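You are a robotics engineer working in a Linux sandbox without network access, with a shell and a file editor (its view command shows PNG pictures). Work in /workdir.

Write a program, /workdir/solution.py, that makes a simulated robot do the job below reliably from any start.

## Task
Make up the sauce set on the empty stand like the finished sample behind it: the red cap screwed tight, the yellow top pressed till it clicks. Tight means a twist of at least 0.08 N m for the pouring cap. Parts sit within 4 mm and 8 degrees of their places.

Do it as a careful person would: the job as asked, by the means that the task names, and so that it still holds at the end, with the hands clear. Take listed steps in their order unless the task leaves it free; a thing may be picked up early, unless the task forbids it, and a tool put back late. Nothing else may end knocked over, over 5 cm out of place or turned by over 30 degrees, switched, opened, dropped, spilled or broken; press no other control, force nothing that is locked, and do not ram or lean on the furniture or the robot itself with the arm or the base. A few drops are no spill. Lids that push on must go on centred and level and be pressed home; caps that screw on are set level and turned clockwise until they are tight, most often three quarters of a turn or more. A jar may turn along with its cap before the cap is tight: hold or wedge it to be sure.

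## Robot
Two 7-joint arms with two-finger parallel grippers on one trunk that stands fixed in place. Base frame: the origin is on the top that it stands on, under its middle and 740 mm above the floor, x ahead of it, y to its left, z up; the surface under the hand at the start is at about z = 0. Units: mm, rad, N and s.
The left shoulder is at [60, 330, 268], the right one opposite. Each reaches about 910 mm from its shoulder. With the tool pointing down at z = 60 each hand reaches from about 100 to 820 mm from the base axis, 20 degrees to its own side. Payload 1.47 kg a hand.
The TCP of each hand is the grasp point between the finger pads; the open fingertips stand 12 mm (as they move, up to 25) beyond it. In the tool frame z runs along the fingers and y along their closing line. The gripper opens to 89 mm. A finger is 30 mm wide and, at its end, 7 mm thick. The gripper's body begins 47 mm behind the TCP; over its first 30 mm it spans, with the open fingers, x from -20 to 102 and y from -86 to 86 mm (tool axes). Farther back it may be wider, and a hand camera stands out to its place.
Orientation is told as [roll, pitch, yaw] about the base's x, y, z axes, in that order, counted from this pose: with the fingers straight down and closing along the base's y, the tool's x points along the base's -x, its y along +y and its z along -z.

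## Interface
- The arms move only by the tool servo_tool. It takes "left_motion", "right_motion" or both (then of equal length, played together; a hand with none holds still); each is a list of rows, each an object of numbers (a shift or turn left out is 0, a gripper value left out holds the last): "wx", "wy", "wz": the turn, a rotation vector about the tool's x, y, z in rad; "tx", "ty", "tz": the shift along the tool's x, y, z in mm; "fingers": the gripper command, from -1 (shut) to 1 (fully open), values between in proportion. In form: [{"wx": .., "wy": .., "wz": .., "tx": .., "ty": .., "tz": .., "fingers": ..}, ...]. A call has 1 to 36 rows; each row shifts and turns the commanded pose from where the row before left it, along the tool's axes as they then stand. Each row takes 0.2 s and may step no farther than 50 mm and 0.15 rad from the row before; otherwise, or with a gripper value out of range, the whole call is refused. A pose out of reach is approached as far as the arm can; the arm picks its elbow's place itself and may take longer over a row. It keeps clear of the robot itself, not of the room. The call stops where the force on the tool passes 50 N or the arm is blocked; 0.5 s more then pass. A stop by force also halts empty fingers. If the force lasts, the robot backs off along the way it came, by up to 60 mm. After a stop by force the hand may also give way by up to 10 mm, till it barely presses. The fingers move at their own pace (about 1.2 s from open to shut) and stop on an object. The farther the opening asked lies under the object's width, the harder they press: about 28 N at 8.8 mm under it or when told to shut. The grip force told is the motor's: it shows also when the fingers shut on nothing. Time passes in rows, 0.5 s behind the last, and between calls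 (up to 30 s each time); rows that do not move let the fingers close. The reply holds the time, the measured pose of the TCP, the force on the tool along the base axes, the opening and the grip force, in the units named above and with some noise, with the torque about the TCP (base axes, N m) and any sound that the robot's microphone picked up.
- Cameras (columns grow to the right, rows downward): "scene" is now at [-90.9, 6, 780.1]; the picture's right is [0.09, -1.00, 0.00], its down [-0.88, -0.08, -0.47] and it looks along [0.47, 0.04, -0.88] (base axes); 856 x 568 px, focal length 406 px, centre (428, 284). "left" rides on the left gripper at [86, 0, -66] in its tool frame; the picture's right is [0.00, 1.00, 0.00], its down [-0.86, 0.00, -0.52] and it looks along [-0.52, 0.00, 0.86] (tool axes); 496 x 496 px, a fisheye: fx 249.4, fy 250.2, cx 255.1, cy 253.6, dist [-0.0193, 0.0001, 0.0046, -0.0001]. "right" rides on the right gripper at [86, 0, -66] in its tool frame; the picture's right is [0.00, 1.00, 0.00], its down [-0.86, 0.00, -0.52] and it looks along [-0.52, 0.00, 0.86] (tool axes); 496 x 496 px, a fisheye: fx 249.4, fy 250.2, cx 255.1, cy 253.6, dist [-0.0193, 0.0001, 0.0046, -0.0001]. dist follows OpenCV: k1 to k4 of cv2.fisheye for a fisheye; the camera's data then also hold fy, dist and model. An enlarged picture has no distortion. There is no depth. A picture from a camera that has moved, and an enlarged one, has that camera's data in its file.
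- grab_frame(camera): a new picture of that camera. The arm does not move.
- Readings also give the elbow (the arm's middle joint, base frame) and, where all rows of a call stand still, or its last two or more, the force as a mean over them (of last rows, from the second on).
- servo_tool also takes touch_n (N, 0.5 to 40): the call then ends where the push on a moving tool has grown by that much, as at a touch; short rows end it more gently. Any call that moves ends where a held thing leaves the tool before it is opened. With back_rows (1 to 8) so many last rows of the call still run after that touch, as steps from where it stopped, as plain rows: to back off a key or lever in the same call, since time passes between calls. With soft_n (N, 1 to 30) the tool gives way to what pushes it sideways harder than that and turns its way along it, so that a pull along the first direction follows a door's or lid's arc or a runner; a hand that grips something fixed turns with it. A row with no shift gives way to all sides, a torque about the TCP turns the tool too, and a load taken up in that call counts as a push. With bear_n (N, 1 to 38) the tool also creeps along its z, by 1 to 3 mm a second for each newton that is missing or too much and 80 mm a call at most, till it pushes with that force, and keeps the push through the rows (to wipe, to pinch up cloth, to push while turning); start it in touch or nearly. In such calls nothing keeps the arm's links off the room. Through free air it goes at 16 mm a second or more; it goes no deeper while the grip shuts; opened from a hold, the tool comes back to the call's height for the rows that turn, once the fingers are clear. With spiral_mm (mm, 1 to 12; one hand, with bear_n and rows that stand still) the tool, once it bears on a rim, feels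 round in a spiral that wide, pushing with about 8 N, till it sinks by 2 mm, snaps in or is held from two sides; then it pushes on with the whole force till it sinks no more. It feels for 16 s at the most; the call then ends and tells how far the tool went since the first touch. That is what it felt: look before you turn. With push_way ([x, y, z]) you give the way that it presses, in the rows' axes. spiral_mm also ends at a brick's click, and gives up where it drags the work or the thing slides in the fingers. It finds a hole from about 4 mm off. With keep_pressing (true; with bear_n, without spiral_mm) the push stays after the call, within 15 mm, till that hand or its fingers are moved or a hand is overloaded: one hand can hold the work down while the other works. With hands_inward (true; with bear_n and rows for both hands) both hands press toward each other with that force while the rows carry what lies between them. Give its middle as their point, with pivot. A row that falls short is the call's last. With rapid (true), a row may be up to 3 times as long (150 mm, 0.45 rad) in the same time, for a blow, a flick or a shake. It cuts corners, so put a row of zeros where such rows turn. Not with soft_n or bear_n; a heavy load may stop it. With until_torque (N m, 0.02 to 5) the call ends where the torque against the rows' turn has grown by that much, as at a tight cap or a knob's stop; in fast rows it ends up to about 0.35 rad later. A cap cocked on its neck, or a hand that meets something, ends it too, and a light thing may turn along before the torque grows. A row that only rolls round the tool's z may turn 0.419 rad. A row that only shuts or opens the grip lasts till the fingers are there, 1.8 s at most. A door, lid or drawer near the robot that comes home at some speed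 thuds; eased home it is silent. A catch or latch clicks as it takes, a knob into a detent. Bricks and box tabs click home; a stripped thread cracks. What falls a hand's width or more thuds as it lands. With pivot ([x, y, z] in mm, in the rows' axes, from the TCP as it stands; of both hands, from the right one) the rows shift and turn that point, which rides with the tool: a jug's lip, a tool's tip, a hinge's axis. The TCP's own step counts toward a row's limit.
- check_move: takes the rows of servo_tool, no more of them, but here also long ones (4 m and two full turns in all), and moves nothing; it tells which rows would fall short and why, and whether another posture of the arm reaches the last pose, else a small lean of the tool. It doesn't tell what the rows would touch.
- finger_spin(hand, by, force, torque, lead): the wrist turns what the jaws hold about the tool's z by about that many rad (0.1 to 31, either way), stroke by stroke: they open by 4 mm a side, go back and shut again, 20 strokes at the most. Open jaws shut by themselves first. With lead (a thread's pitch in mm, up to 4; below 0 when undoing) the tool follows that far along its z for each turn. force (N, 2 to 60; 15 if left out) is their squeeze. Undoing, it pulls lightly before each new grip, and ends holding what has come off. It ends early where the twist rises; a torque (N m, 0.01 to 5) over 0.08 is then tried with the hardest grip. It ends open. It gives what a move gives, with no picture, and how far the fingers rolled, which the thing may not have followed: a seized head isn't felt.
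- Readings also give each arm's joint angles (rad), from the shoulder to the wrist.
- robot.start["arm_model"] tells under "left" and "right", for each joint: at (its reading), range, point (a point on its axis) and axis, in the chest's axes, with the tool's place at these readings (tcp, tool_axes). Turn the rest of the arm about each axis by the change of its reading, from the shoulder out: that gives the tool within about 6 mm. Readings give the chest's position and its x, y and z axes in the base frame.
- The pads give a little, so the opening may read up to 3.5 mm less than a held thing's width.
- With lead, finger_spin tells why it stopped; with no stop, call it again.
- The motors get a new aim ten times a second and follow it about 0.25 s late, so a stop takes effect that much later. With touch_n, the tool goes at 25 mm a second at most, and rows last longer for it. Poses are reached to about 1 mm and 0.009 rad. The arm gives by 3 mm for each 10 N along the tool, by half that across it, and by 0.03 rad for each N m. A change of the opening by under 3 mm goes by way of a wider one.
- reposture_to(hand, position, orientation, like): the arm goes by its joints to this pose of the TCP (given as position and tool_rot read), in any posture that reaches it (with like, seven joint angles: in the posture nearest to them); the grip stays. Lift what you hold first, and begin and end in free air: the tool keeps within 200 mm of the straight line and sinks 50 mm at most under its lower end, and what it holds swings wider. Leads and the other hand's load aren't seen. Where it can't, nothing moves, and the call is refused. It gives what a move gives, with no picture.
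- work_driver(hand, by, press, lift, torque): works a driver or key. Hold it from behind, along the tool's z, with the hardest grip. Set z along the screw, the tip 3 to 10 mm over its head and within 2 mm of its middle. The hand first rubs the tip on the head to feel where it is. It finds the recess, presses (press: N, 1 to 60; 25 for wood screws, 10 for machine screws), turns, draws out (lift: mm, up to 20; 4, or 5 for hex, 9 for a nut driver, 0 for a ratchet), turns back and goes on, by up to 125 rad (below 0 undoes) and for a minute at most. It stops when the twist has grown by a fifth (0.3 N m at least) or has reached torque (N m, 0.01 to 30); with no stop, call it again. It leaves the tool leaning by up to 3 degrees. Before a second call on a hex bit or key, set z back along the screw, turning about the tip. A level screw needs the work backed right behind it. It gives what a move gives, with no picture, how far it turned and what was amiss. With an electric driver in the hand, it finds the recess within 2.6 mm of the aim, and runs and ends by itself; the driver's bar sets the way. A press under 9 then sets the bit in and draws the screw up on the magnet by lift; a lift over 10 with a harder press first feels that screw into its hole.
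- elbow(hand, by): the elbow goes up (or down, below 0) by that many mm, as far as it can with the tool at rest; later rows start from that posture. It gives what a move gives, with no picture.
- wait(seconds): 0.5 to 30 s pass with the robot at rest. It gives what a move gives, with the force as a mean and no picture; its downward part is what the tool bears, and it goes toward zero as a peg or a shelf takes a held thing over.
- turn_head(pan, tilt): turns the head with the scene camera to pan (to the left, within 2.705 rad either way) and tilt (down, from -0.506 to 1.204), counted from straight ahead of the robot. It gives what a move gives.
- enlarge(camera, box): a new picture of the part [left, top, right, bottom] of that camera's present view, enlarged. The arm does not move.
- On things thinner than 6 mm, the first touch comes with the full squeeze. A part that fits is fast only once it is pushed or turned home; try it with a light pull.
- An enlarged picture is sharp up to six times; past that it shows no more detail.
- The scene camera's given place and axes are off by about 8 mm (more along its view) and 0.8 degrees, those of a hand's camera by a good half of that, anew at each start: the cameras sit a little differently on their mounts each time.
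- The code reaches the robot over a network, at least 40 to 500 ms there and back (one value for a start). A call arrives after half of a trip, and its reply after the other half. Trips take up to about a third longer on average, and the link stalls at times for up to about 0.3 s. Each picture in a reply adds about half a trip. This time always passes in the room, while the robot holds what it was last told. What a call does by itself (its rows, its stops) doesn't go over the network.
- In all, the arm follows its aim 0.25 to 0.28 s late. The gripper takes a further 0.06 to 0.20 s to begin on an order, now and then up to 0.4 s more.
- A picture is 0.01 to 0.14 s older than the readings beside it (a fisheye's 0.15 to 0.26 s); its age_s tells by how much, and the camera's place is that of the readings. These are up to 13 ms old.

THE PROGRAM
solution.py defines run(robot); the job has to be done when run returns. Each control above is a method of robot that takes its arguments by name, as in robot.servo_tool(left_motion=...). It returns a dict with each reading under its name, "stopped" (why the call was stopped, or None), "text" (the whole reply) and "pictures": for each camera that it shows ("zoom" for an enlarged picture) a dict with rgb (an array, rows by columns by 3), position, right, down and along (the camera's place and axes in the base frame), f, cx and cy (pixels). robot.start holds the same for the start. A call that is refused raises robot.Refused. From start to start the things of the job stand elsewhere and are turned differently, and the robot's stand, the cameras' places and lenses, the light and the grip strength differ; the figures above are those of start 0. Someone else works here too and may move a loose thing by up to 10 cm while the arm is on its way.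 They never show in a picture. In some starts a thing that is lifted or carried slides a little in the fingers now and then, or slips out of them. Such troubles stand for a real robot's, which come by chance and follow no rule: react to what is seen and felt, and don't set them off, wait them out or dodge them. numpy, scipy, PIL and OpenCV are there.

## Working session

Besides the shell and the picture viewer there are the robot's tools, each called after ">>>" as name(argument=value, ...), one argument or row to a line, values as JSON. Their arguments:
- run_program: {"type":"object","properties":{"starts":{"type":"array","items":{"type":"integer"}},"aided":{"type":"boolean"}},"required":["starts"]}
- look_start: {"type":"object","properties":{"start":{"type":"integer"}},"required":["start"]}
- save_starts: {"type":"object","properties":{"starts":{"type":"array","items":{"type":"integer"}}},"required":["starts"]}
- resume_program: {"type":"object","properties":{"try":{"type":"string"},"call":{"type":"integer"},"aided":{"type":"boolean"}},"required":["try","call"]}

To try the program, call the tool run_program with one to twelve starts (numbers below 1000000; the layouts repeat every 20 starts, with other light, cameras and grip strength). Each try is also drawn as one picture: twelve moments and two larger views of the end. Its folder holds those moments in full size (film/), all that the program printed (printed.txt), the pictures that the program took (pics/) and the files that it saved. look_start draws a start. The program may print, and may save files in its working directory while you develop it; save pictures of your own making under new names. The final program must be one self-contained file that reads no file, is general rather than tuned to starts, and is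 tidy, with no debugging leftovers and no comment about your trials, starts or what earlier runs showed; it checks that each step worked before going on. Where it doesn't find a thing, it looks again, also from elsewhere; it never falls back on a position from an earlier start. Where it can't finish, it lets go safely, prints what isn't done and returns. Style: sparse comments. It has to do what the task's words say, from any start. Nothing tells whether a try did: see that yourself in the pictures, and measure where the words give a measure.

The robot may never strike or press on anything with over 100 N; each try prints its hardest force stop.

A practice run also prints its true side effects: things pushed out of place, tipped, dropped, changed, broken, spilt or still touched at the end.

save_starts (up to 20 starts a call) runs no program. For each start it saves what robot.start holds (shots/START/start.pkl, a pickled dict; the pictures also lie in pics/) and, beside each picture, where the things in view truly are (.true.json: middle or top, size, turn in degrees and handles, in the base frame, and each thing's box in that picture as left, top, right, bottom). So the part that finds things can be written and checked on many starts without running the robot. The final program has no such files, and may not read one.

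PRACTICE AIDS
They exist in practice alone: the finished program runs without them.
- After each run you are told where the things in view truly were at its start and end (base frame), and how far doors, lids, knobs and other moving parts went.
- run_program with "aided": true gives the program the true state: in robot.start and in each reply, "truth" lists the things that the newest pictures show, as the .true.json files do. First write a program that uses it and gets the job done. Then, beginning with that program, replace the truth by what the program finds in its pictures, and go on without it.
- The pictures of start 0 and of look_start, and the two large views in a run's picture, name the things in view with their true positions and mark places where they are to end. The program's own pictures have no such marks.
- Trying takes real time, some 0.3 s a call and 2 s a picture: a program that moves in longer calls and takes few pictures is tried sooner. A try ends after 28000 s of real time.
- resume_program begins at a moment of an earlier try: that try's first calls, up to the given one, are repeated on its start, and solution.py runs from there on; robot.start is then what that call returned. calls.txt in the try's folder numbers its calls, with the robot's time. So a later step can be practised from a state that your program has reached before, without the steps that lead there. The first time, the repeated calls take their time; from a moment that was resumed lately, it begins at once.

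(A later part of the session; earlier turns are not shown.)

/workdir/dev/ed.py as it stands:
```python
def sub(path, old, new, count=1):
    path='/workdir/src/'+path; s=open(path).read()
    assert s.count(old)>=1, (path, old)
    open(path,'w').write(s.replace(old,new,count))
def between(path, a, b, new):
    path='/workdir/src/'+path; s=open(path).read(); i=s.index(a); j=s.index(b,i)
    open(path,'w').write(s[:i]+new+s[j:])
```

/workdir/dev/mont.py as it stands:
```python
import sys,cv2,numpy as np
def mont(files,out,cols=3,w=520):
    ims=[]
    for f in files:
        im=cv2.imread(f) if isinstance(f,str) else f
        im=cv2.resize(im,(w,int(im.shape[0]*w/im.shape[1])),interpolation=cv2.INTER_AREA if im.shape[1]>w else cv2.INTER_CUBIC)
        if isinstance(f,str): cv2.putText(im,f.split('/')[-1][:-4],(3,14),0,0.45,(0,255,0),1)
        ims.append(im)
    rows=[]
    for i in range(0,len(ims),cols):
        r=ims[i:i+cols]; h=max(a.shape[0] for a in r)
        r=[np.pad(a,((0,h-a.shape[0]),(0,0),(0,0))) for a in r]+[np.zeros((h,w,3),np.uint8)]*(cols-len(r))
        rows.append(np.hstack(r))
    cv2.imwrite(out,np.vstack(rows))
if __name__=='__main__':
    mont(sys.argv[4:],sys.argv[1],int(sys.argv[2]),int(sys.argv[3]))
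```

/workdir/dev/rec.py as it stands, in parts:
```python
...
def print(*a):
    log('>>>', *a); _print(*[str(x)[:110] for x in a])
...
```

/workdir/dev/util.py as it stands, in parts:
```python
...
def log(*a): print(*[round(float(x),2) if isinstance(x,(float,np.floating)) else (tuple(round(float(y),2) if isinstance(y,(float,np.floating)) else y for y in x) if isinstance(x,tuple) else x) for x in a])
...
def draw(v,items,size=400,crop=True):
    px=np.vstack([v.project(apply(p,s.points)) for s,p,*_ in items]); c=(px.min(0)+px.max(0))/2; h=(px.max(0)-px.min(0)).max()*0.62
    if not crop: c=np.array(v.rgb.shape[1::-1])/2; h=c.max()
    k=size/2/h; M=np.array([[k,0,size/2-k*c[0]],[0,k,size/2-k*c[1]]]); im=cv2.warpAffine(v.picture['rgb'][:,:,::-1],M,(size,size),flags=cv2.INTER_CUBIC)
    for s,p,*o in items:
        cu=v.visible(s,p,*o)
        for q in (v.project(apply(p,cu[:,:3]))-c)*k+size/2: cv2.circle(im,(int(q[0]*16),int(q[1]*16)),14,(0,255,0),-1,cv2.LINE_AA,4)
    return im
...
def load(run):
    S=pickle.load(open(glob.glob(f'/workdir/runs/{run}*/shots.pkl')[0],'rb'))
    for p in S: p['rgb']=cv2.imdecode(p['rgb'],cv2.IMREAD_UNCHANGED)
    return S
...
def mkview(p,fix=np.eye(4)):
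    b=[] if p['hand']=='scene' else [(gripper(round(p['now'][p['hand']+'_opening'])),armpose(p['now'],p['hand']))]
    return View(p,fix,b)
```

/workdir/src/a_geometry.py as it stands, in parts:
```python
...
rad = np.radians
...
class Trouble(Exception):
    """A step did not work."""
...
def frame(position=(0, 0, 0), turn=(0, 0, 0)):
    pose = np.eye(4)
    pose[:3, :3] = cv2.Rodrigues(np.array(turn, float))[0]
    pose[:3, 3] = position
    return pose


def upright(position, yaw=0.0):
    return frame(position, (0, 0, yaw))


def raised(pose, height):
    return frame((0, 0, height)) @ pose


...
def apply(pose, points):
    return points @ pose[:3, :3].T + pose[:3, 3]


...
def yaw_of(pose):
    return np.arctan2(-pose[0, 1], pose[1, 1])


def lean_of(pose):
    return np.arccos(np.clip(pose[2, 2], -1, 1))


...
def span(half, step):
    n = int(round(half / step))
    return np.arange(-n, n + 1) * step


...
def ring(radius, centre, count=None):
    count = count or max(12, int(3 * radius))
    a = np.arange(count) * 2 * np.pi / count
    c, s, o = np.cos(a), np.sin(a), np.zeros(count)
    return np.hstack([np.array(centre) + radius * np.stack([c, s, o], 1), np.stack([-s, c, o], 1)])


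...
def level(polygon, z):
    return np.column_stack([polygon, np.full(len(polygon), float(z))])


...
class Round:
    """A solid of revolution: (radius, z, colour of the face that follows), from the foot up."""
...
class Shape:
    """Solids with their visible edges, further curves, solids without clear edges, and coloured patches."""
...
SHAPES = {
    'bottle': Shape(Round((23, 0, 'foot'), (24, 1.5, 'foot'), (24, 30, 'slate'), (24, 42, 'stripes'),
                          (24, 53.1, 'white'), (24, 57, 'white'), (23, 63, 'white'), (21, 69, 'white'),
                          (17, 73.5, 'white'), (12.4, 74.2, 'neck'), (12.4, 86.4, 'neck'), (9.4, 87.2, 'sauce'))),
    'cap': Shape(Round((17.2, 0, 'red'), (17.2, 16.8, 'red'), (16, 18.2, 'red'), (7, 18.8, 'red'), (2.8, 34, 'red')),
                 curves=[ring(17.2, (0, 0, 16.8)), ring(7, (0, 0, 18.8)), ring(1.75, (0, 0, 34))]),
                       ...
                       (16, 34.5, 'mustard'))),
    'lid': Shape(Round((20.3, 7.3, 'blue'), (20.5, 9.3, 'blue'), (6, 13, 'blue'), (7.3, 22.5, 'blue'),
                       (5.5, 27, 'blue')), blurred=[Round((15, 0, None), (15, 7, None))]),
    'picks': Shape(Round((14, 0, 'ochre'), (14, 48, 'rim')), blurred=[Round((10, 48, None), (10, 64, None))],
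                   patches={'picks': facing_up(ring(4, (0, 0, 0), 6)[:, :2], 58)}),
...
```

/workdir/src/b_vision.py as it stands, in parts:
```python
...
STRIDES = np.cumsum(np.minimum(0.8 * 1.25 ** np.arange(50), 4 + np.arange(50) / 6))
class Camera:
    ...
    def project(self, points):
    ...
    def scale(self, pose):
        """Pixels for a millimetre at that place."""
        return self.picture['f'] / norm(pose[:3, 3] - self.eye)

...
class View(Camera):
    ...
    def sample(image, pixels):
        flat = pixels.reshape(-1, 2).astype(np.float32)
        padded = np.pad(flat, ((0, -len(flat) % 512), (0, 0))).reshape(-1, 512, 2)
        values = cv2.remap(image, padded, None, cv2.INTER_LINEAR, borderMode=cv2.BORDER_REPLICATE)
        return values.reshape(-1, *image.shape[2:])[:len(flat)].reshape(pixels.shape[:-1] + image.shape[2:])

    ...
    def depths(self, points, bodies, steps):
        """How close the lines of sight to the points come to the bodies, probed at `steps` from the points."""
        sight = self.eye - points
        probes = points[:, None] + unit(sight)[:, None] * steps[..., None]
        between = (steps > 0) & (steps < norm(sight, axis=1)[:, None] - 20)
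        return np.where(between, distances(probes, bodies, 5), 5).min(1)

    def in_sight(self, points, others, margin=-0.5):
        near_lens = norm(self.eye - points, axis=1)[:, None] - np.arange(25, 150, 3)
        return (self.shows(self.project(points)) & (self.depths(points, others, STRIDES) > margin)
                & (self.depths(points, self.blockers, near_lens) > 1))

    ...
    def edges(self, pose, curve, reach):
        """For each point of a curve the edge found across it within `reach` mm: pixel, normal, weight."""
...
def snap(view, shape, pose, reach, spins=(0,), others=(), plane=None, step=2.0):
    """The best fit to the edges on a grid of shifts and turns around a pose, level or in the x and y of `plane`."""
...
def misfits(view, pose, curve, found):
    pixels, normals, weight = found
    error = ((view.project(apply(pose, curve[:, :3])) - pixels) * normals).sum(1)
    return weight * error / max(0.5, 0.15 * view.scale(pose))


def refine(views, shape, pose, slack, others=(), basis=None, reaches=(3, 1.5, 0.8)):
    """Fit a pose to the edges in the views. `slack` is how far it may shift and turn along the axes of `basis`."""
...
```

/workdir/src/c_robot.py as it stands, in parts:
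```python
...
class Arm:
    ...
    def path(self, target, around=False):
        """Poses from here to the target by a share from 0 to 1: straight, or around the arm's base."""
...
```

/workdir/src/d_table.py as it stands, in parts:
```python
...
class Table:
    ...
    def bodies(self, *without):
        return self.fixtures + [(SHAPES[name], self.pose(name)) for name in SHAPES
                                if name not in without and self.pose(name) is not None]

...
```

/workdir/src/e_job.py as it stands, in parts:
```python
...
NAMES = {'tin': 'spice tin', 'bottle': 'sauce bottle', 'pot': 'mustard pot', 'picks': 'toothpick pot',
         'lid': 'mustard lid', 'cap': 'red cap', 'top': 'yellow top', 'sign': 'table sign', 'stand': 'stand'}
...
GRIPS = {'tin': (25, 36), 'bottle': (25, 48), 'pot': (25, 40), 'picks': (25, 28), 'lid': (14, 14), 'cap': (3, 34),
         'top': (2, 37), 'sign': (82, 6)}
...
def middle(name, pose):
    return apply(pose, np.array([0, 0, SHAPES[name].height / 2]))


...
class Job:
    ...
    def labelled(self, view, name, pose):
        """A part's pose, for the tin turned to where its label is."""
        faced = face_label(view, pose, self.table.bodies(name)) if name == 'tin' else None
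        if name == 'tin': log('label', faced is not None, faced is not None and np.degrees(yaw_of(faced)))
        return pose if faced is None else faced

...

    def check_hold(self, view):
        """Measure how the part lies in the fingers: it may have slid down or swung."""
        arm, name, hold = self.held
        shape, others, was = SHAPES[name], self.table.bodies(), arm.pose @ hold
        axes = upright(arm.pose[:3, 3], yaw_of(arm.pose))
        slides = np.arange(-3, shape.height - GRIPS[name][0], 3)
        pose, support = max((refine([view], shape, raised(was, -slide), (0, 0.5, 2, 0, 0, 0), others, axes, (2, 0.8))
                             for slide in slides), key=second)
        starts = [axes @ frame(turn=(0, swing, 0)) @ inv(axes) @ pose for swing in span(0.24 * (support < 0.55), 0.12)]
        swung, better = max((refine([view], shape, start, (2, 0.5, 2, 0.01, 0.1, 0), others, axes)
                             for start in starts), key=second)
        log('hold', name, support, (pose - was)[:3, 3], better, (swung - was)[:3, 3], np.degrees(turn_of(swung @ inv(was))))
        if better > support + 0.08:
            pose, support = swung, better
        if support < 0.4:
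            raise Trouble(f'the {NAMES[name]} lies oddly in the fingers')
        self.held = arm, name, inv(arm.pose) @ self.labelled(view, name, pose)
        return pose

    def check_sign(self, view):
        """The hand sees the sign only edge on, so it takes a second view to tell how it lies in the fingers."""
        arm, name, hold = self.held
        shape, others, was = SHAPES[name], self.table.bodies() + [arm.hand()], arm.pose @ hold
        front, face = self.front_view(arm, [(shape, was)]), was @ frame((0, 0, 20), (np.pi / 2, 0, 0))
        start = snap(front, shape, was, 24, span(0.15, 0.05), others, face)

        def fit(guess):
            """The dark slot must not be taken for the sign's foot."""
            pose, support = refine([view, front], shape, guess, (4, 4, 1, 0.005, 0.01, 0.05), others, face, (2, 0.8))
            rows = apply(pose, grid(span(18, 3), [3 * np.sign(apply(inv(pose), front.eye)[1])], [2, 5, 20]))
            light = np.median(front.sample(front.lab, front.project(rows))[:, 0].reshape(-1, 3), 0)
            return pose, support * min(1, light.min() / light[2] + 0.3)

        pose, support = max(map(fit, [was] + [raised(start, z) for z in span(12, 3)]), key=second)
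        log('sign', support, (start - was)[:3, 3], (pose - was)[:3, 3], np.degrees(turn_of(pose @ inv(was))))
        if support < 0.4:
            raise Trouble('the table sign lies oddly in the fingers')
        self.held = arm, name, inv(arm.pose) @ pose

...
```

View /workdir/dev/m.png

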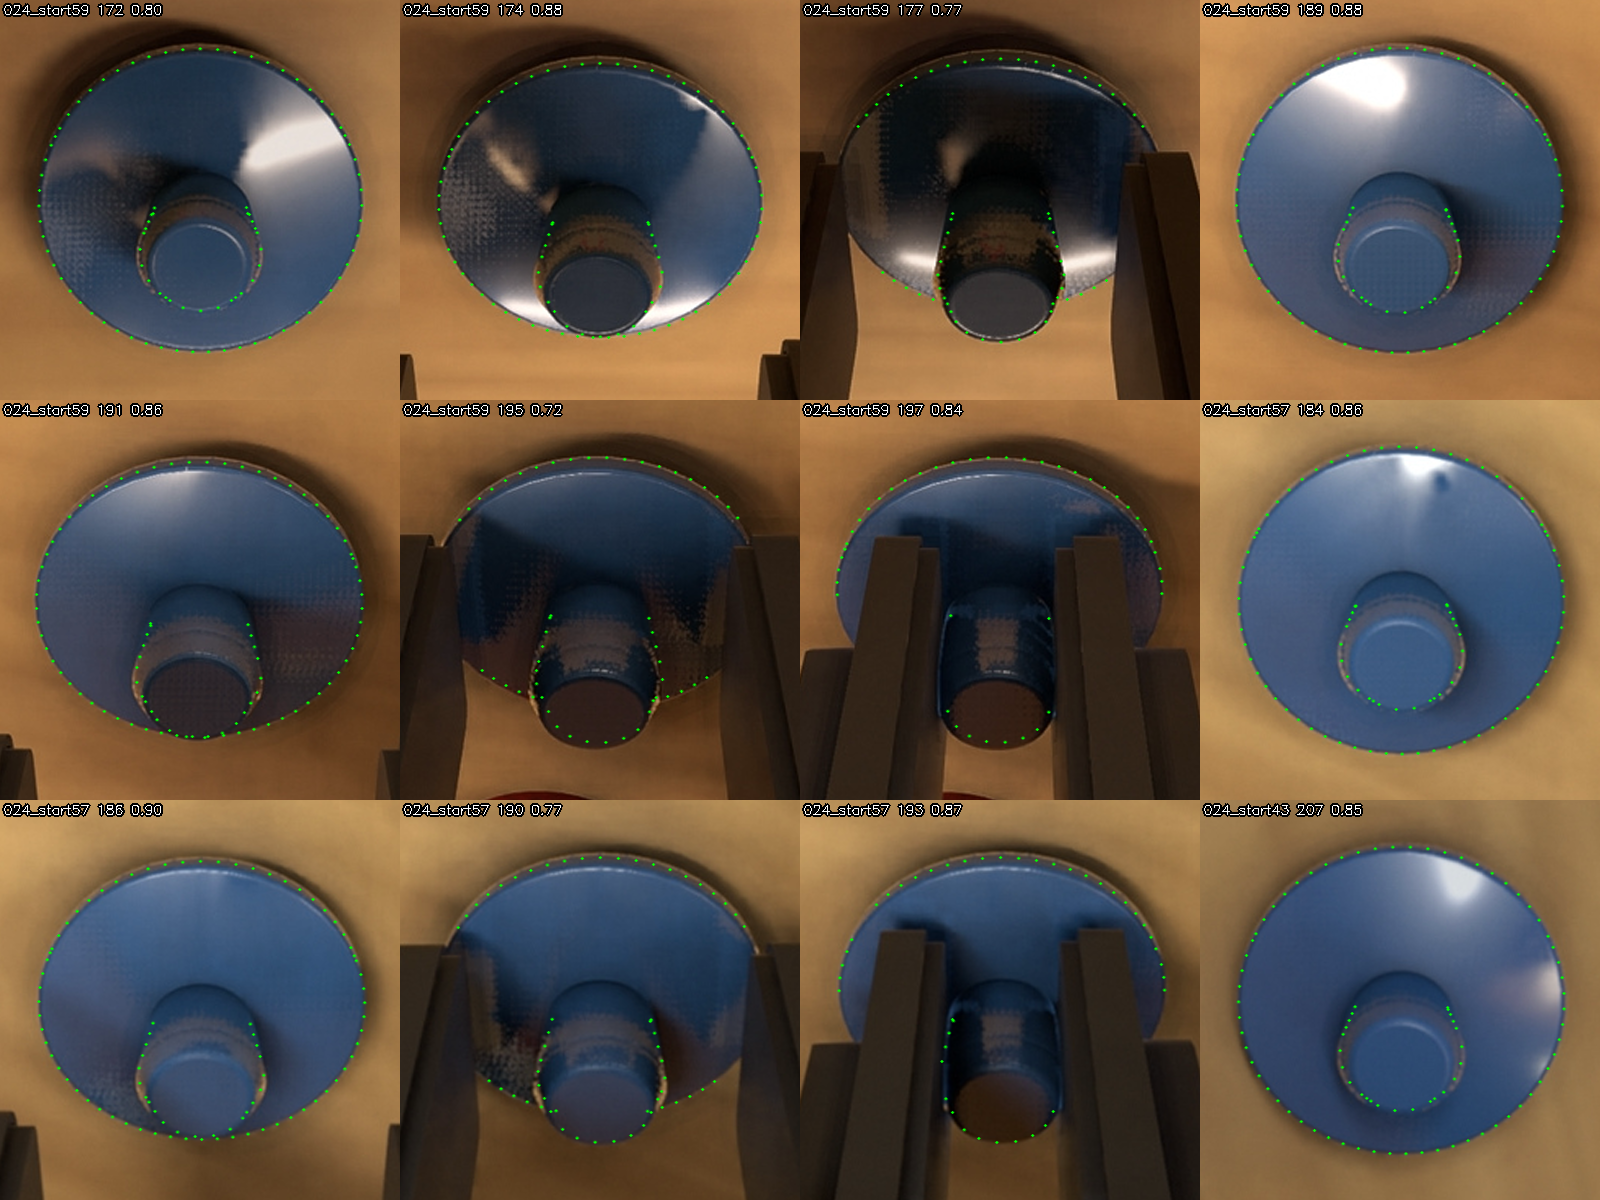

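```bash
cd /workdir && cat > dev/t28.py <<'E'
from util import *
# edge strength over (r, z) for the lid standing on the table
name='lid'; V=[]
for f in sorted(glob.glob('runs/024_start*/shots.pkl')):
  for p in pickle.load(open(f,'rb')):
    if p['hand']=='scene' or not p['box'] or name not in p['poses'] or p['poses'][name][2,3]>1: continue
    p['rgb']=cv2.imdecode(p['rgb'],cv2.IMREAD_UNCHANGED)
    v=mkview(p,p['fix'][p['hand']]); pose=p['poses'][name]; px=v.project(middle(name,pose)[None])[0]
    if norm(px-v.size/2)<60 and v.scale(pose)>3.2: V.append((p,pose))
pickle.dump(V,open('/tmp/lidviews.pkl','wb')); print(len(V))
E
python3 dev/t28.py; cat > dev/t29.py <<'E'
from util import *
from scipy.optimize import minimize
V=[(mkview(p,p['fix'][p['hand']]),pose) for p,pose in pickle.load(open('/tmp/lidviews.pkl','rb'))]
def shape(x):
    r1,z1,r2,z2,r3,z3,r4,z4,r5,z5=x
    return Shape(Round((r1,z1,'a'),(r2,z2,'b'),(r4,z4,'c'),(r5,z5,'c'),(r3,z3,'d')))
def rings(x): return [ring(x[2*i],(0,0,x[2*i+1]),60) for i in range(4)]
x=np.array([20.5,7,20.2,9.6,5.5,27.2,6,13,7.3,22.5])
poses=[refine([v],SHAPES['lid'],p,(2,2,0,0,0,0))[0] for v,p in V]
for it,reach in enumerate((0.8,0.7,0.6,0.5,0.5)):
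    sh=shape(x); S=[]
    for (v,_),pose in zip(V,poses):
        s=[]
        for i,c in enumerate(rings(x)):
            pts=apply(pose,c[:,:3]); ok=(v.depths(pts,[(sh,pose)],STRIDES)>-0.15)&v.in_sight(pts,[])
            if ok.sum()>3: s.append((i,ok,v.edges(pose,c[ok],reach)))
        S.append(s)
    def res(y):
        R=rings(y[:8]); out=[]
        for k,((v,_),pose,s) in enumerate(zip(V,poses,S)):
            q=frame((*y[8+2*k:10+2*k],0))@pose
            out+=[misfits(v,q,R[i][ok],f) for i,ok,f in s]
        return np.concatenate(out+[y[8:]])
    y=least_squares(res,np.r_[x[:8],np.zeros(2*len(V))],loss='cauchy',max_nfev=8).x
    x[:8]=y[:8]; poses=[frame((*y[8+2*k:10+2*k],0))@p for k,p in enumerate(poses)]
    log(x,[round(np.mean([f[2].mean() for s in S for j,ok,f in s if j==i]),2) for i in range(4)])
ims=[draw(v,[(shape(x),p)],400) for (v,_),p in zip(V,poses)][:12]
cv2.imwrite('dev/m.png',np.vstack([np.hstack((ims+[ims[0]*0]*4)[i:i+4]) for i in range(0,len(ims),4)]))
E
export OMP_NUM_THREADS=1 OPENBLAS_NUM_THREADS=1; time python3 dev/t29.py
```

```text
51
[20.5   7.69 20.45  9.62  5.59 27.45  6.32 13.85  7.3  22.5 ] [0.99, 0.94, 0.91, 0.66]
[20.4   8.39 20.46  9.96  5.63 27.9   6.51 14.73  7.3  22.5 ] [1.0, 0.99, 0.92, 0.69]
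[20.37  8.73 20.47 10.05  5.65 28.07  6.6  15.11  7.3  22.5 ] [0.99, 0.99, 0.91, 0.68]
[20.36  9.02 20.47 10.05  5.67 28.11  6.63 15.25  7.3  22.5 ] [0.99, 0.99, 0.91, 0.67]
[20.46  9.24 20.54  9.67  5.7  27.8   6.66 14.96  7.3  22.5 ] [0.99, 0.99, 0.91, 0.67]
real	0m26.295s
user	0m26.033s
sys	0m0.400s
```

View /workdir/dev/m.png

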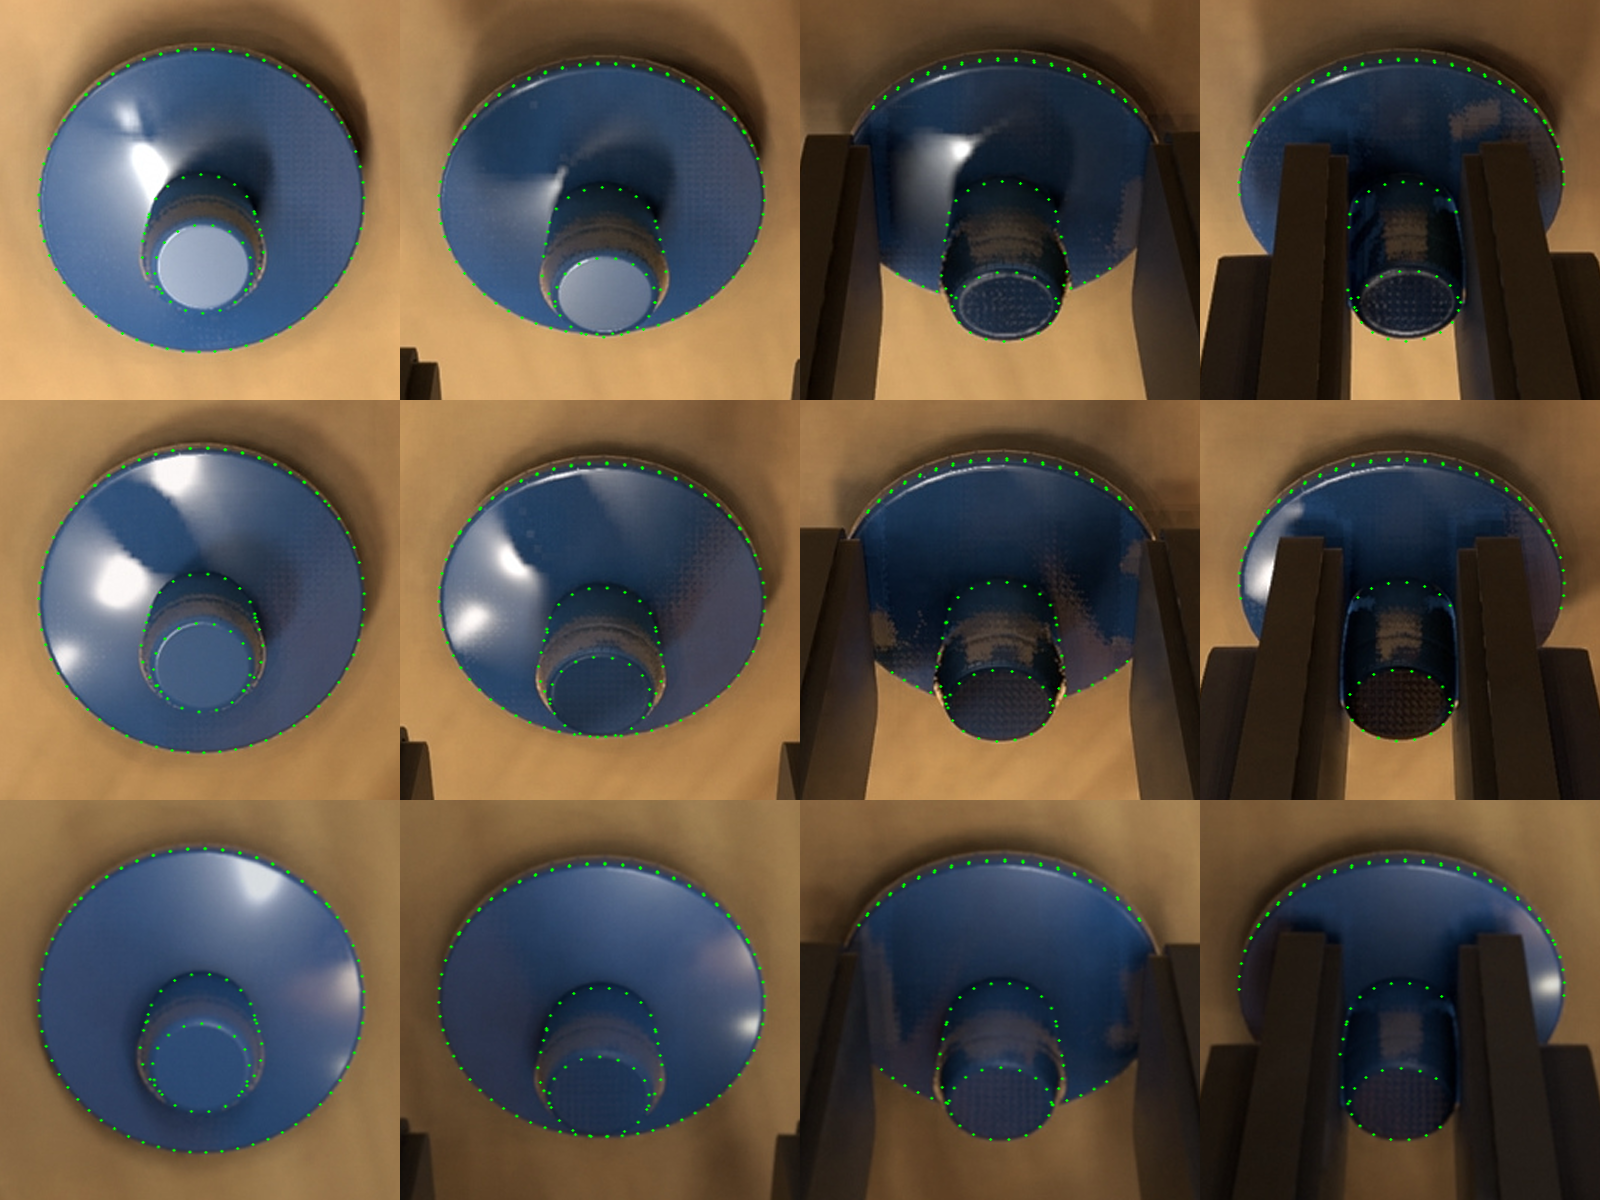

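```bash
cd /workdir && cat >> dev/t29.py <<'E'
zs=np.arange(4,15,.25); prof=[]
for (v,_),pose in zip(V,poses):
    eye=apply(inv(pose),v.eye)
    if norm(eye[:2])<0.7*eye[2]: continue
    a=np.arctan2(eye[1],eye[0])+rad(span(25,2)); pts=np.array([level(20.5*np.column_stack([np.cos(a),np.sin(a)]),z) for z in zs])
    lab=v.sample(v.lab,v.project(apply(pose,pts))); prof.append(norm(np.gradient(lab,axis=0),axis=2).mean(1))
prof=np.array(prof); print(len(prof))
for z,m in zip(zs,(prof/prof.max(1,keepdims=True)).mean(0)): print(z,'#'*int(60*m))
E
export OMP_NUM_THREADS=1 OPENBLAS_NUM_THREADS=1; python3 dev/t29.py | tail -46; python3 - <<'E'
import json
d=json.load(open('/workdir/shots/0/pics/000_scene.true.json')) if False else None
import pickle
p=pickle.load(open('/tmp/lidviews.pkl','rb'))[0][0]
for k,t in p['truth'].items(): print(k,t)
E
```

```text
[20.46  9.24 20.54  9.67  5.7  27.8   6.66 14.96  7.3  22.5 ] [0.99, 0.99, 0.91, 0.67]
26
4.0 ###############
4.25 ###############
4.5 ###############
4.75 ###############
5.0 ##############
5.25 #############
5.5 ############
5.75 ###########
6.0 ##########
6.25 #########
6.5 ########
6.75 ###########
7.0 #######################
7.25 #########################################
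7.5 ##########################################
7.75 ###############################
8.0 ################################
8.25 ###################################
8.5 #############################
8.75 ########################
9.0 #######################
9.25 ###########################
9.5 ###############################
9.75 ################################
10.0 ###############################
10.25 ###################################
10.5 ############################################
10.75 #########################################
11.0 ############################
11.25 ########################
11.5 ##############################
11.75 #############################
12.0 ####################
12.25 ###########
12.5 ######
12.75 #####
13.0 ####
13.25 ####
13.5 ####
13.75 ####
14.0 ####
14.25 #####
14.5 ####
14.75 #####
sauce stand {'name': 'sauce stand', 'centre': [289.0, 34.0, 15.0], 'size': [256.0, 100.0, 30.0], 'yaw': -104.0, 'tilt': 0, 'foot_top_z': [0.0, 30.0]}
sauce bottle {'name': 'sauce bottle', 'centre': [296.0, 127.0, 54.0], 'size': [48.0, 48.0, 87.0], 'yaw': -113.0, 'tilt': 0, 'foot_top_z': [10.0, 97.0]}
spice tin {'name': 'spice tin', 'centre': [279.0, 62.0, 41.0], 'size': [36.0, 36.0, 61.0], 'yaw': -14.0, 'tilt': 0, 'foot_top_z': [10.0, 71.0]}
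mustard pot {'name': 'mustard pot', 'centre': [264.0, -1.0, 33.0], 'size': [40.0, 40.0, 46.0], 'yaw': 127.0, 'tilt': 0, 'foot_top_z': [10.0, 56.0]}
toothpick pot {'name': 'toothpick pot', 'centre': [250.0, -61.0, 43.0], 'size': [28.0, 28.0, 65.0], 'yaw': -161.0, 'tilt': 0, 'foot_top_z': [10.0, 75.0]}
table number sign {'name': 'table number sign', 'centre': [271.0, 356.0, 66.0], 'size': [46.0, 6.0, 116.0], 'yaw': -87.0, 'tilt': 0, 'foot_top_z': [8.0, 124.0]}
mustard pot lid {'name': 'mustard pot lid', 'centre': [430.0, 27.0, 14.0], 'size': [41.0, 41.0, 27.0], 'yaw': -66.0, 'tilt': 0, 'foot_top_z': [0.0, 27.0]}
pouring cap {'name': 'pouring cap', 'centre': [279.0, 250.0, 17.0], 'size': [34.0, 34.0, 34.0], 'yaw': -61.0, 'tilt': 0, 'foot_top_z': [0.0, 34.0]}
shaker top {'name': 'shaker top', 'centre': [292.0, -254.0, 7.0], 'size': [37.0, 37.0, 14.0], 'yaw': 59.0, 'tilt': 0, 'foot_top_z': [0.0, 14.0]}
sample mustard pot lid {'name': 'sample mustard pot lid', 'centre': [564.0, -20.0, 63.0], 'size': [41.0, 41.0, 27.0], 'yaw': -90.0, 'tilt': 0, 'foot_top_z': [49.0, 76.0]}
sample toothpick pot {'name': 'sample toothpick pot', 'centre': [564.0, -80.0, 43.0], 'size': [28.0, 28.0, 65.0], 'yaw': -90.0, 'tilt': 0, 'foot_top_z': [10.0, 75.0]}
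sample shaker top {'name': 'sample shaker top', 'centre': [564.0, 44.0, 69.0], 'size': [37.0, 37.0, 14.0], 'yaw': 0.0, 'tilt': 0, 'foot_top_z': [62.0, 76.0]}
sample table number sign {'name': 'sample table number sign', 'centre': [614.0, 20.0, 68.0], 'size': [46.0, 6.0, 116.0], 'yaw': -90.0, 'tilt': 0, 'foot_top_z': [10.0, 126.0]}
sample mustard pot {'name': 'sample mustard pot', 'centre': [564.0, -20.0, 33.0], 'size': [40.0, 40.0, 46.0], 'yaw': -90.0, 'tilt': 0, 'foot_top_z': [10.0, 56.0]}
sample pouring cap {'name': 'sample pouring cap', 'centre': [564.0, 112.0, 101.0], 'size': [34.0, 34.0, 34.0], 'yaw': -90.0, 'tilt': 0, 'foot_top_z': [84.0, 118.0]}
sample spice tin {'name': 'sample spice tin', 'centre': [564.0, 44.0, 41.0], 'size': [36.0, 36.0, 61.0], 'yaw': 0.0, 'tilt': 0, 'foot_top_z': [10.0, 71.0]}
sign holder {'name': 'sign holder', 'centre': [271.0, 356.0, 12.0], 'size': [70.0, 60.0, 24.0], 'yaw': -87.0, 'tilt': 0, 'foot_top_z': [0.0, 24.0]}
sample sauce bottle {'name': 'sample sauce bottle', 'centre': [564.0, 112.0, 54.0], 'size': [48.0, 48.0, 87.0], 'yaw': -90.0, 'tilt': 0, 'foot_top_z': [10.0, 97.0]}
sample sauce stand {'name': 'sample sauce stand', 'centre': [580.0, 20.0, 15.0], 'size': [256.0, 100.0, 30.0], 'yaw': -90.0, 'tilt': 0, 'foot_top_z': [0.0, 30.0]}
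sample card {'name': 'sample card', 'centre': [580.0, -230.0, 35.0], 'size': [160.0, 50.0, 70.0], 'yaw': -90.0, 'tilt': 0, 'foot_top_z': [0.0, 70.0]}
```

```bash
cd /workdir && cp -r src dev/src_024 && python3 - <<'E'
import sys; sys.path.insert(0,'dev')
from ed import *
between('a_geometry.py',"    'lid': Shape(","    'picks': Shape(","""    'lid': Shape(Round((20.5, 7, 'rim'), (20.5, 10.1, 'blue'), (6.6, 14.5, 'blue'), (7.3, 22.5, 'blue'),
                       (5.7, 27.2, 'blue')), blurred=[Round((15, 0, None), (15, 7, None))],
                 curves=[ring(6.6, (0, 0, 14.5), 30), ring(5.7, (0, 0, 27.2), 40)]),
""")
between('e_job.py',"    def check_hold(self, view):","    def check_sign(",'''    def check_hold(self, view):
        """Measure how the part lies in the fingers: it may have slid or swung, but most likely has not."""
        arm, name, hold = self.held
        shape, others, was = SHAPES[name], self.table.bodies(), arm.pose @ hold
        axes = upright(arm.pose[:3, 3], yaw_of(arm.pose))
        between = axes @ frame(turn=(np.pi / 2, 0, 0))

        def fit(start, slack, doubt):
            pose, support = refine([view], shape, start, slack, others, axes, (1.5, 0.8))
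            return support - doubt - 0.004 * norm(middle(name, pose) - middle(name, was)), pose

        fits = [fit(was, (0.3, 0.5, 0.3, 0, 0, 0), 0)]
        for slide in np.arange(0, shape.height - GRIPS[name][0], 5):
            fits.append(fit(snap(view, shape, raised(was, -slide), 4, (0,), others, between, 1), (1, 0.5, 1, 0, 0, 0), 0.03))
        merit, pose = max(fits, key=first)
        for swing in span(0.24, 0.08) if merit < 0.65 else ():
            start = snap(view, shape, pose, 4, (swing,), others, between, 1)
            fits.append(fit(start, (1, 0.5, 1, 0.01, 0.05, 0), 0.11))
        merit, pose = max(fits, key=first)
        log('hold', name, merit, (pose - was)[:3, 3], np.degrees(lean_of(pose)), np.array([f[0] for f in fits]))
        if merit < 0.3:
            raise Trouble(f'the {NAMES[name]} lies oddly in the fingers')
        self.held = arm, name, inv(arm.pose) @ self.labelled(view, name, pose)
        return pose

''')
E
sed -i 's/if abs(e\[0\])>1.3 or abs(e\[2\])>2 or abs(sw-t\[.tilt.\])>2.5: log(p\[.run.\],p\[.n.\],name,.was.,e0,.now.,e,.lean.,sw,.true.,t\[.tilt.\])/if norm(e-e0)>1.0 or abs(e[2])>2 or abs(sw-t["tilt"])>2.5: log(p["run"],p["n"],name,"was",e0,"now",e,"lean",sw,"true",t["tilt"],[l[-1] for l in LOG if l[0]=="hold"][-1])/' dev/t25.py; export OMP_NUM_THREADS=1 OPENBLAS_NUM_THREADS=1; time python3 dev/t25.py lid,cap,top
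```

```text
020_start0 161 lid was [ 1.1   0.99 -0.1 ] now [-0.46 -0.16  0.97] lean 0.13 true 0 [0.63 0.65 0.65 0.36 0.52 0.52 0.56 0.56 0.58 0.57 0.58]
020_start0 209 top was [-0.94 -0.27 -0.25] now [ 0.26  0.01 -0.59] lean 0.0 true 0 [0.68 0.69 0.69 0.32]
020_start0 364 cap was [ 1.25 -0.12  0.6 ] now [-0.03  0.78  0.76] lean 0.16 true 0 [ 0.84  0.81  0.81  0.37  0.11 -0.01  0.02 -0.01]
020_start0 366 cap was [ 0.89  0.39 -0.89] now [-0.28  0.44 -0.23] lean 0.16 true 0 [0.8  0.77 0.77 0.43 0.11 0.11 0.06 0.06]
020_start0 376 cap was [ 0.62  0.55 -0.64] now [-0.22  0.26  0.61] lean 0.0 true 0 [ 0.81  0.78  0.79  0.73  0.09  0.11  0.11 -0.06]
020_start11 240 lid was [-0.65 -1.09 -0.4 ] now [0.38 0.34 1.02] lean 4.91 true 0 [0.37 0.57 0.57 0.31 0.43 0.59 0.58 0.59 0.6  0.55 0.45]
020_start11 288 top was [-1.81  0.31  0.  ] now [-0.23 -0.38 -0.73] lean 0.13 true 0 [0.79 0.79 0.79 0.24]
020_start11 416 cap was [ 2.03 -1.21 -0.61] now [ 4.15 -1.01 -1.72] lean 0.16 true 0 [ 0.32  0.34  0.34  0.08  0.03  0.03  0.01 -0.09  0.27  0.24  0.3   0.26  0.26  0.23  0.21]
020_start13 203 lid was [ 1.32  0.63 -0.1 ] now [-0.93 -0.58  0.4 ] lean 0.33 true 0 [0.6  0.66 0.66 0.45]
020_start13 205 lid was [ 1.91 -0.17 -1.77] now [-0.94 -0.31  0.05] lean 0.29 true 0 [0.61 0.62 0.62 0.45 0.46 0.48 0.53 0.55 0.57 0.57 0.56]
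020_start13 234 cap was [ 0.49 -1.02  0.1 ] now [-1.04 -1.01  0.34] lean 0.31 true 0 [0.8  0.76 0.76 0.46 0.06 0.06 0.08 0.06]
020_start13 236 cap was [ 1.12 -0.33 -1.41] now [-0.12 -0.96  0.43] lean 0.06 true 0 [0.76 0.73 0.73 0.32 0.14 0.14 0.14 0.01]
020_start3 208 lid was [0.16 0.97 0.  ] now [-0.43  0.5   0.79] lean 0.0 true 0 [0.69 0.66 0.66 0.47]
020_start3 236 cap was [ 1.59 -0.2  -0.39] now [-0.25  0.21  0.14] lean 0.37 true 0 [0.79 0.76 0.76 0.36 0.05 0.04 0.05 0.03]
020_start8 210 lid was [0.59 0.89 1.94] now [0.39 0.81 0.36] lean 0.18 true 1 [0.39 0.62 0.62 0.53 0.48 0.5  0.54 0.54 0.55 0.55 0.51]
020_start8 238 cap was [2.79 0.16 0.09] now [1.34 0.35 0.12] lean 0.28 true 0 [ 0.75  0.71  0.71  0.23  0.1   0.08  0.08 -0.05]
020_start8 250 cap was [ 2.42  0.44 -0.15] now [1.39 0.44 0.37] lean 0.24 true 0 [0.72 0.67 0.68 0.13 0.14 0.15 0.15 0.03]
020_start8 255 cap was [ 2.38  0.08 -0.69] now [ 1.52  0.09 -0.08] lean 0.28 true 0 [0.72 0.66 0.67 0.12 0.13 0.12 0.12 0.02]
020_start8 260 cap was [2.41 0.59 0.1 ] now [1.2  0.63 0.42] lean 0.23 true 1 [0.71 0.68 0.68 0.22 0.17 0.17 0.17 0.08]
020_start9 170 cap was [ 1.18 -0.81 -0.3 ] now [-0.14  0.62  0.26] lean 0.16 true 0 [ 0.53  0.83  0.82  0.36 -0.   -0.04 -0.03 -0.09]
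020_start9 177 cap was [ 1.62 -0.06  0.07] now [0.63 0.36 0.26] lean 0.16 true 0 [0.86 0.83 0.83 0.45 0.1  0.1  0.1  0.1 ]
020_start9 182 cap was [ 1.47  0.63 -0.89] now [0.77 0.39 0.27] lean 0.06 true 0 [ 0.86  0.82  0.82  0.34  0.15  0.14  0.15 -0.  ]
024_start41 182 lid was [1.6  0.88 0.1 ] now [-1.31 -0.16  0.15] lean 0.11 true 0 [0.29 0.65 0.65 0.5  0.58 0.57 0.58 0.58 0.56 0.56 0.55]
024_start41 184 lid was [-0.19 -0.7  -0.72] now [-0.51 -0.51 -0.8 ] lean 0.1 true 5 [0.61 0.59 0.59 0.4  0.49 0.49 0.49 0.55 0.55 0.53 0.53]
024_start41 212 cap was [ 0.61  0.9  -0.1 ] now [-1.68 -0.51  0.53] lean 0.31 true 0 [0.68 0.77 0.77 0.28 0.07 0.03 0.03 0.01]
024_start41 336 top was [-1.79 -0.34 -0.5 ] now [-0.02  0.48 -0.67] lean 0.35 true 0 [0.75 0.72 0.71 0.17]
024_start41 348 top was [-1.96  0.5   0.83] now [-0.9   0.54  0.08] lean 0.13 true 0 [0.75 0.73 0.73 0.17]
024_start42 217 cap was [ 1.32 -0.55 -0.19] now [ 0.44  0.13 -0.31] lean 0.33 true 0 [ 0.79  0.76  0.76  0.26  0.06  0.05  0.04 -0.1 ]
024_start43 219 lid was [-0.05  1.47 -0.3 ] now [-0.25  1.02  0.68] lean 0.21 true 0 [0.71 0.68 0.68 0.43]
024_start43 221 lid was [-0.16  0.17  2.47] now [-1.2   0.39  1.5 ] lean 0.21 true 0 [0.5  0.66 0.66 0.59]
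024_start43 252 cap was [ 0.8  -0.12 -0.6 ] now [-0.3   1.06  0.38] lean 0.16 true 0 [ 0.78  0.75  0.75  0.36  0.01  0.01  0.01 -0.03]
024_start43 254 cap was [ 1.33  0.9  -0.08] now [0.27 0.85 0.23] lean 0.37 true 0 [0.76 0.73 0.74 0.46 0.14 0.13 0.13 0.07]
024_start44 232 cap was [-0.16  0.19 -0.3 ] now [-0.53 -1.   -0.09] lean 0.17 true 0 [0.82 0.78 0.79 0.33 0.06 0.04 0.05 0.01]
024_start48 248 lid was [ 1.96  1.32 -1.81] now [-0.57  1.41  0.03] lean 0.34 true 0 [0.68 0.72 0.72 0.52]
024_start48 254 lid was [ 1.84  1.11 -0.83] now [-0.66  1.28  0.76] lean 0.17 true 0 [0.64 0.66 0.62 0.45]
024_start48 286 cap was [ 1.49  2.48 -0.61] now [-0.67  1.61  0.02] lean 0.25 true 0 [ 0.68  0.64  0.64  0.25  0.04  0.06  0.06 -0.07]
024_start55 226 cap was [ 0.22  0.2  -0.1 ] now [-1.09 -0.44  0.12] lean 0.23 true 0 [0.79 0.76 0.77 0.38 0.11 0.08 0.06 0.06]
024_start55 228 cap was [ 0.52  0.43 -0.93] now [ 0.16 -0.09 -0.08] lean 0.17 true 0 [ 0.78  0.76  0.76  0.33  0.18  0.18  0.15 -0.01]
024_start55 356 top was [ 0.08 -0.39 -0.34] now [-0.72  0.38  0.43] lean 0.17 true 0 [0.8  0.77 0.77 0.59]
024_start55 362 top was [ 0.4   0.51 -0.61] now [-0.69  0.23  0.12] lean 0.08 true 0 [0.8  0.77 0.77 0.57]
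024_start55 370 top was [ 0.68  0.3  -1.2 ] now [-0.23  0.76  0.23] lean 0.06 true 1 [0.77 0.74 0.74 0.57]
024_start55 376 top was [ 0.81  0.22 -0.54] now [-0.15  0.03  0.24] lean 0.08 true 1 [0.75 0.72 0.72 0.54]
024_start55 384 top was [ 0.2   0.16 -0.96] now [-1.14  0.22  0.57] lean 0.08 true 1 [0.77 0.75 0.75 0.59]
024_start56 218 lid was [0.43 0.52 0.4 ] now [-0.62  0.7   0.83] lean 0.17 true 0 [0.7  0.68 0.68 0.32]
024_start56 246 cap was [ 0.53 -0.93 -0.5 ] now [-0.78  0.65  0.21] lean 0.09 true 0 [ 0.44  0.38  0.38  0.29  0.04  0.03  0.03 -0.05  0.3   0.29  0.31  0.66  0.56  0.34  0.21]
024_start56 248 cap was [ 1.19  0.44 -0.61] now [ 0.34  0.51 -0.04] lean 0.36 true 0 [0.75 0.72 0.72 0.33 0.15 0.14 0.12 0.1 ]
024_start57 200 lid was [ 0.26 -0.02  2.29] now [-0.59  0.35  1.09] lean 0.11 true 0 [0.41 0.63 0.63 0.47 0.48 0.48 0.55 0.55 0.56 0.57 0.5 ]
024_start58 218 lid was [ 1.68 -0.37  0.2 ] now [-1.4  -0.29  0.72] lean 0.16 true 0 [0.28 0.67 0.67 0.61]
024_start58 220 lid was [ 1.44 -0.94 -2.33] now [-1.93 -0.62  0.22] lean 0.17 true 0 [0.59 0.62 0.58 0.37 0.46 0.47 0.54 0.54 0.52 0.54 0.5 ]
024_start58 227 lid was [ 4.82 -0.41 -2.03] now [-1.87 -0.02  0.21] lean 5.41 true 5 [0.06 0.56 0.56 0.47 0.47 0.46 0.47 0.57 0.54 0.55 0.56]
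024_start59 202 lid was [-1.67  0.3   0.5 ] now [-0.23 -0.07  1.6 ] lean 0.06 true 0 [0.28 0.65 0.65 0.22]
024_start59 204 lid was [-0.67  0.01  2.99] now [-0.61 -0.07  2.76] lean 0.06 true 0 [0.6  0.59 0.59 0.42 0.44 0.45 0.5  0.51 0.49 0.5  0.45]
024_start59 208 lid was [-1.07 -0.73  3.15] now [-0.78 -0.83  1.81] lean 0.06 true 0 [0.64 0.61 0.61 0.46 0.44 0.45 0.51 0.53 0.53 0.51 0.5 ]
024_start59 235 cap was [-0.44 -1.56  0.21] now [ 0.33 -0.3   1.39] lean 0.36 true 0 [ 0.32  0.78  0.45  0.26  0.03  0.03  0.02 -0.1 ]
lid 45 mean [-0.32  0.12  0.48  0.09  0.33] rms [0.72 0.57 0.9  1.07 0.37] max [1.93 1.41 2.76 4.91 0.53]
top 61 mean [-0.32 -0.05 -0.02  0.09  0.15] rms [0.68 0.72 0.39 0.37 0.16] max [1.94 2.83 1.13 0.94 0.39]
cap 53 mean [0.14 0.23 0.23 0.17 0.36] rms [1.03 0.78 0.52 0.3  0.37] max [4.15 2.21 1.72 0.77 0.68]
real	0m44.744s
user	0m44.417s
sys	0m0.428s
```

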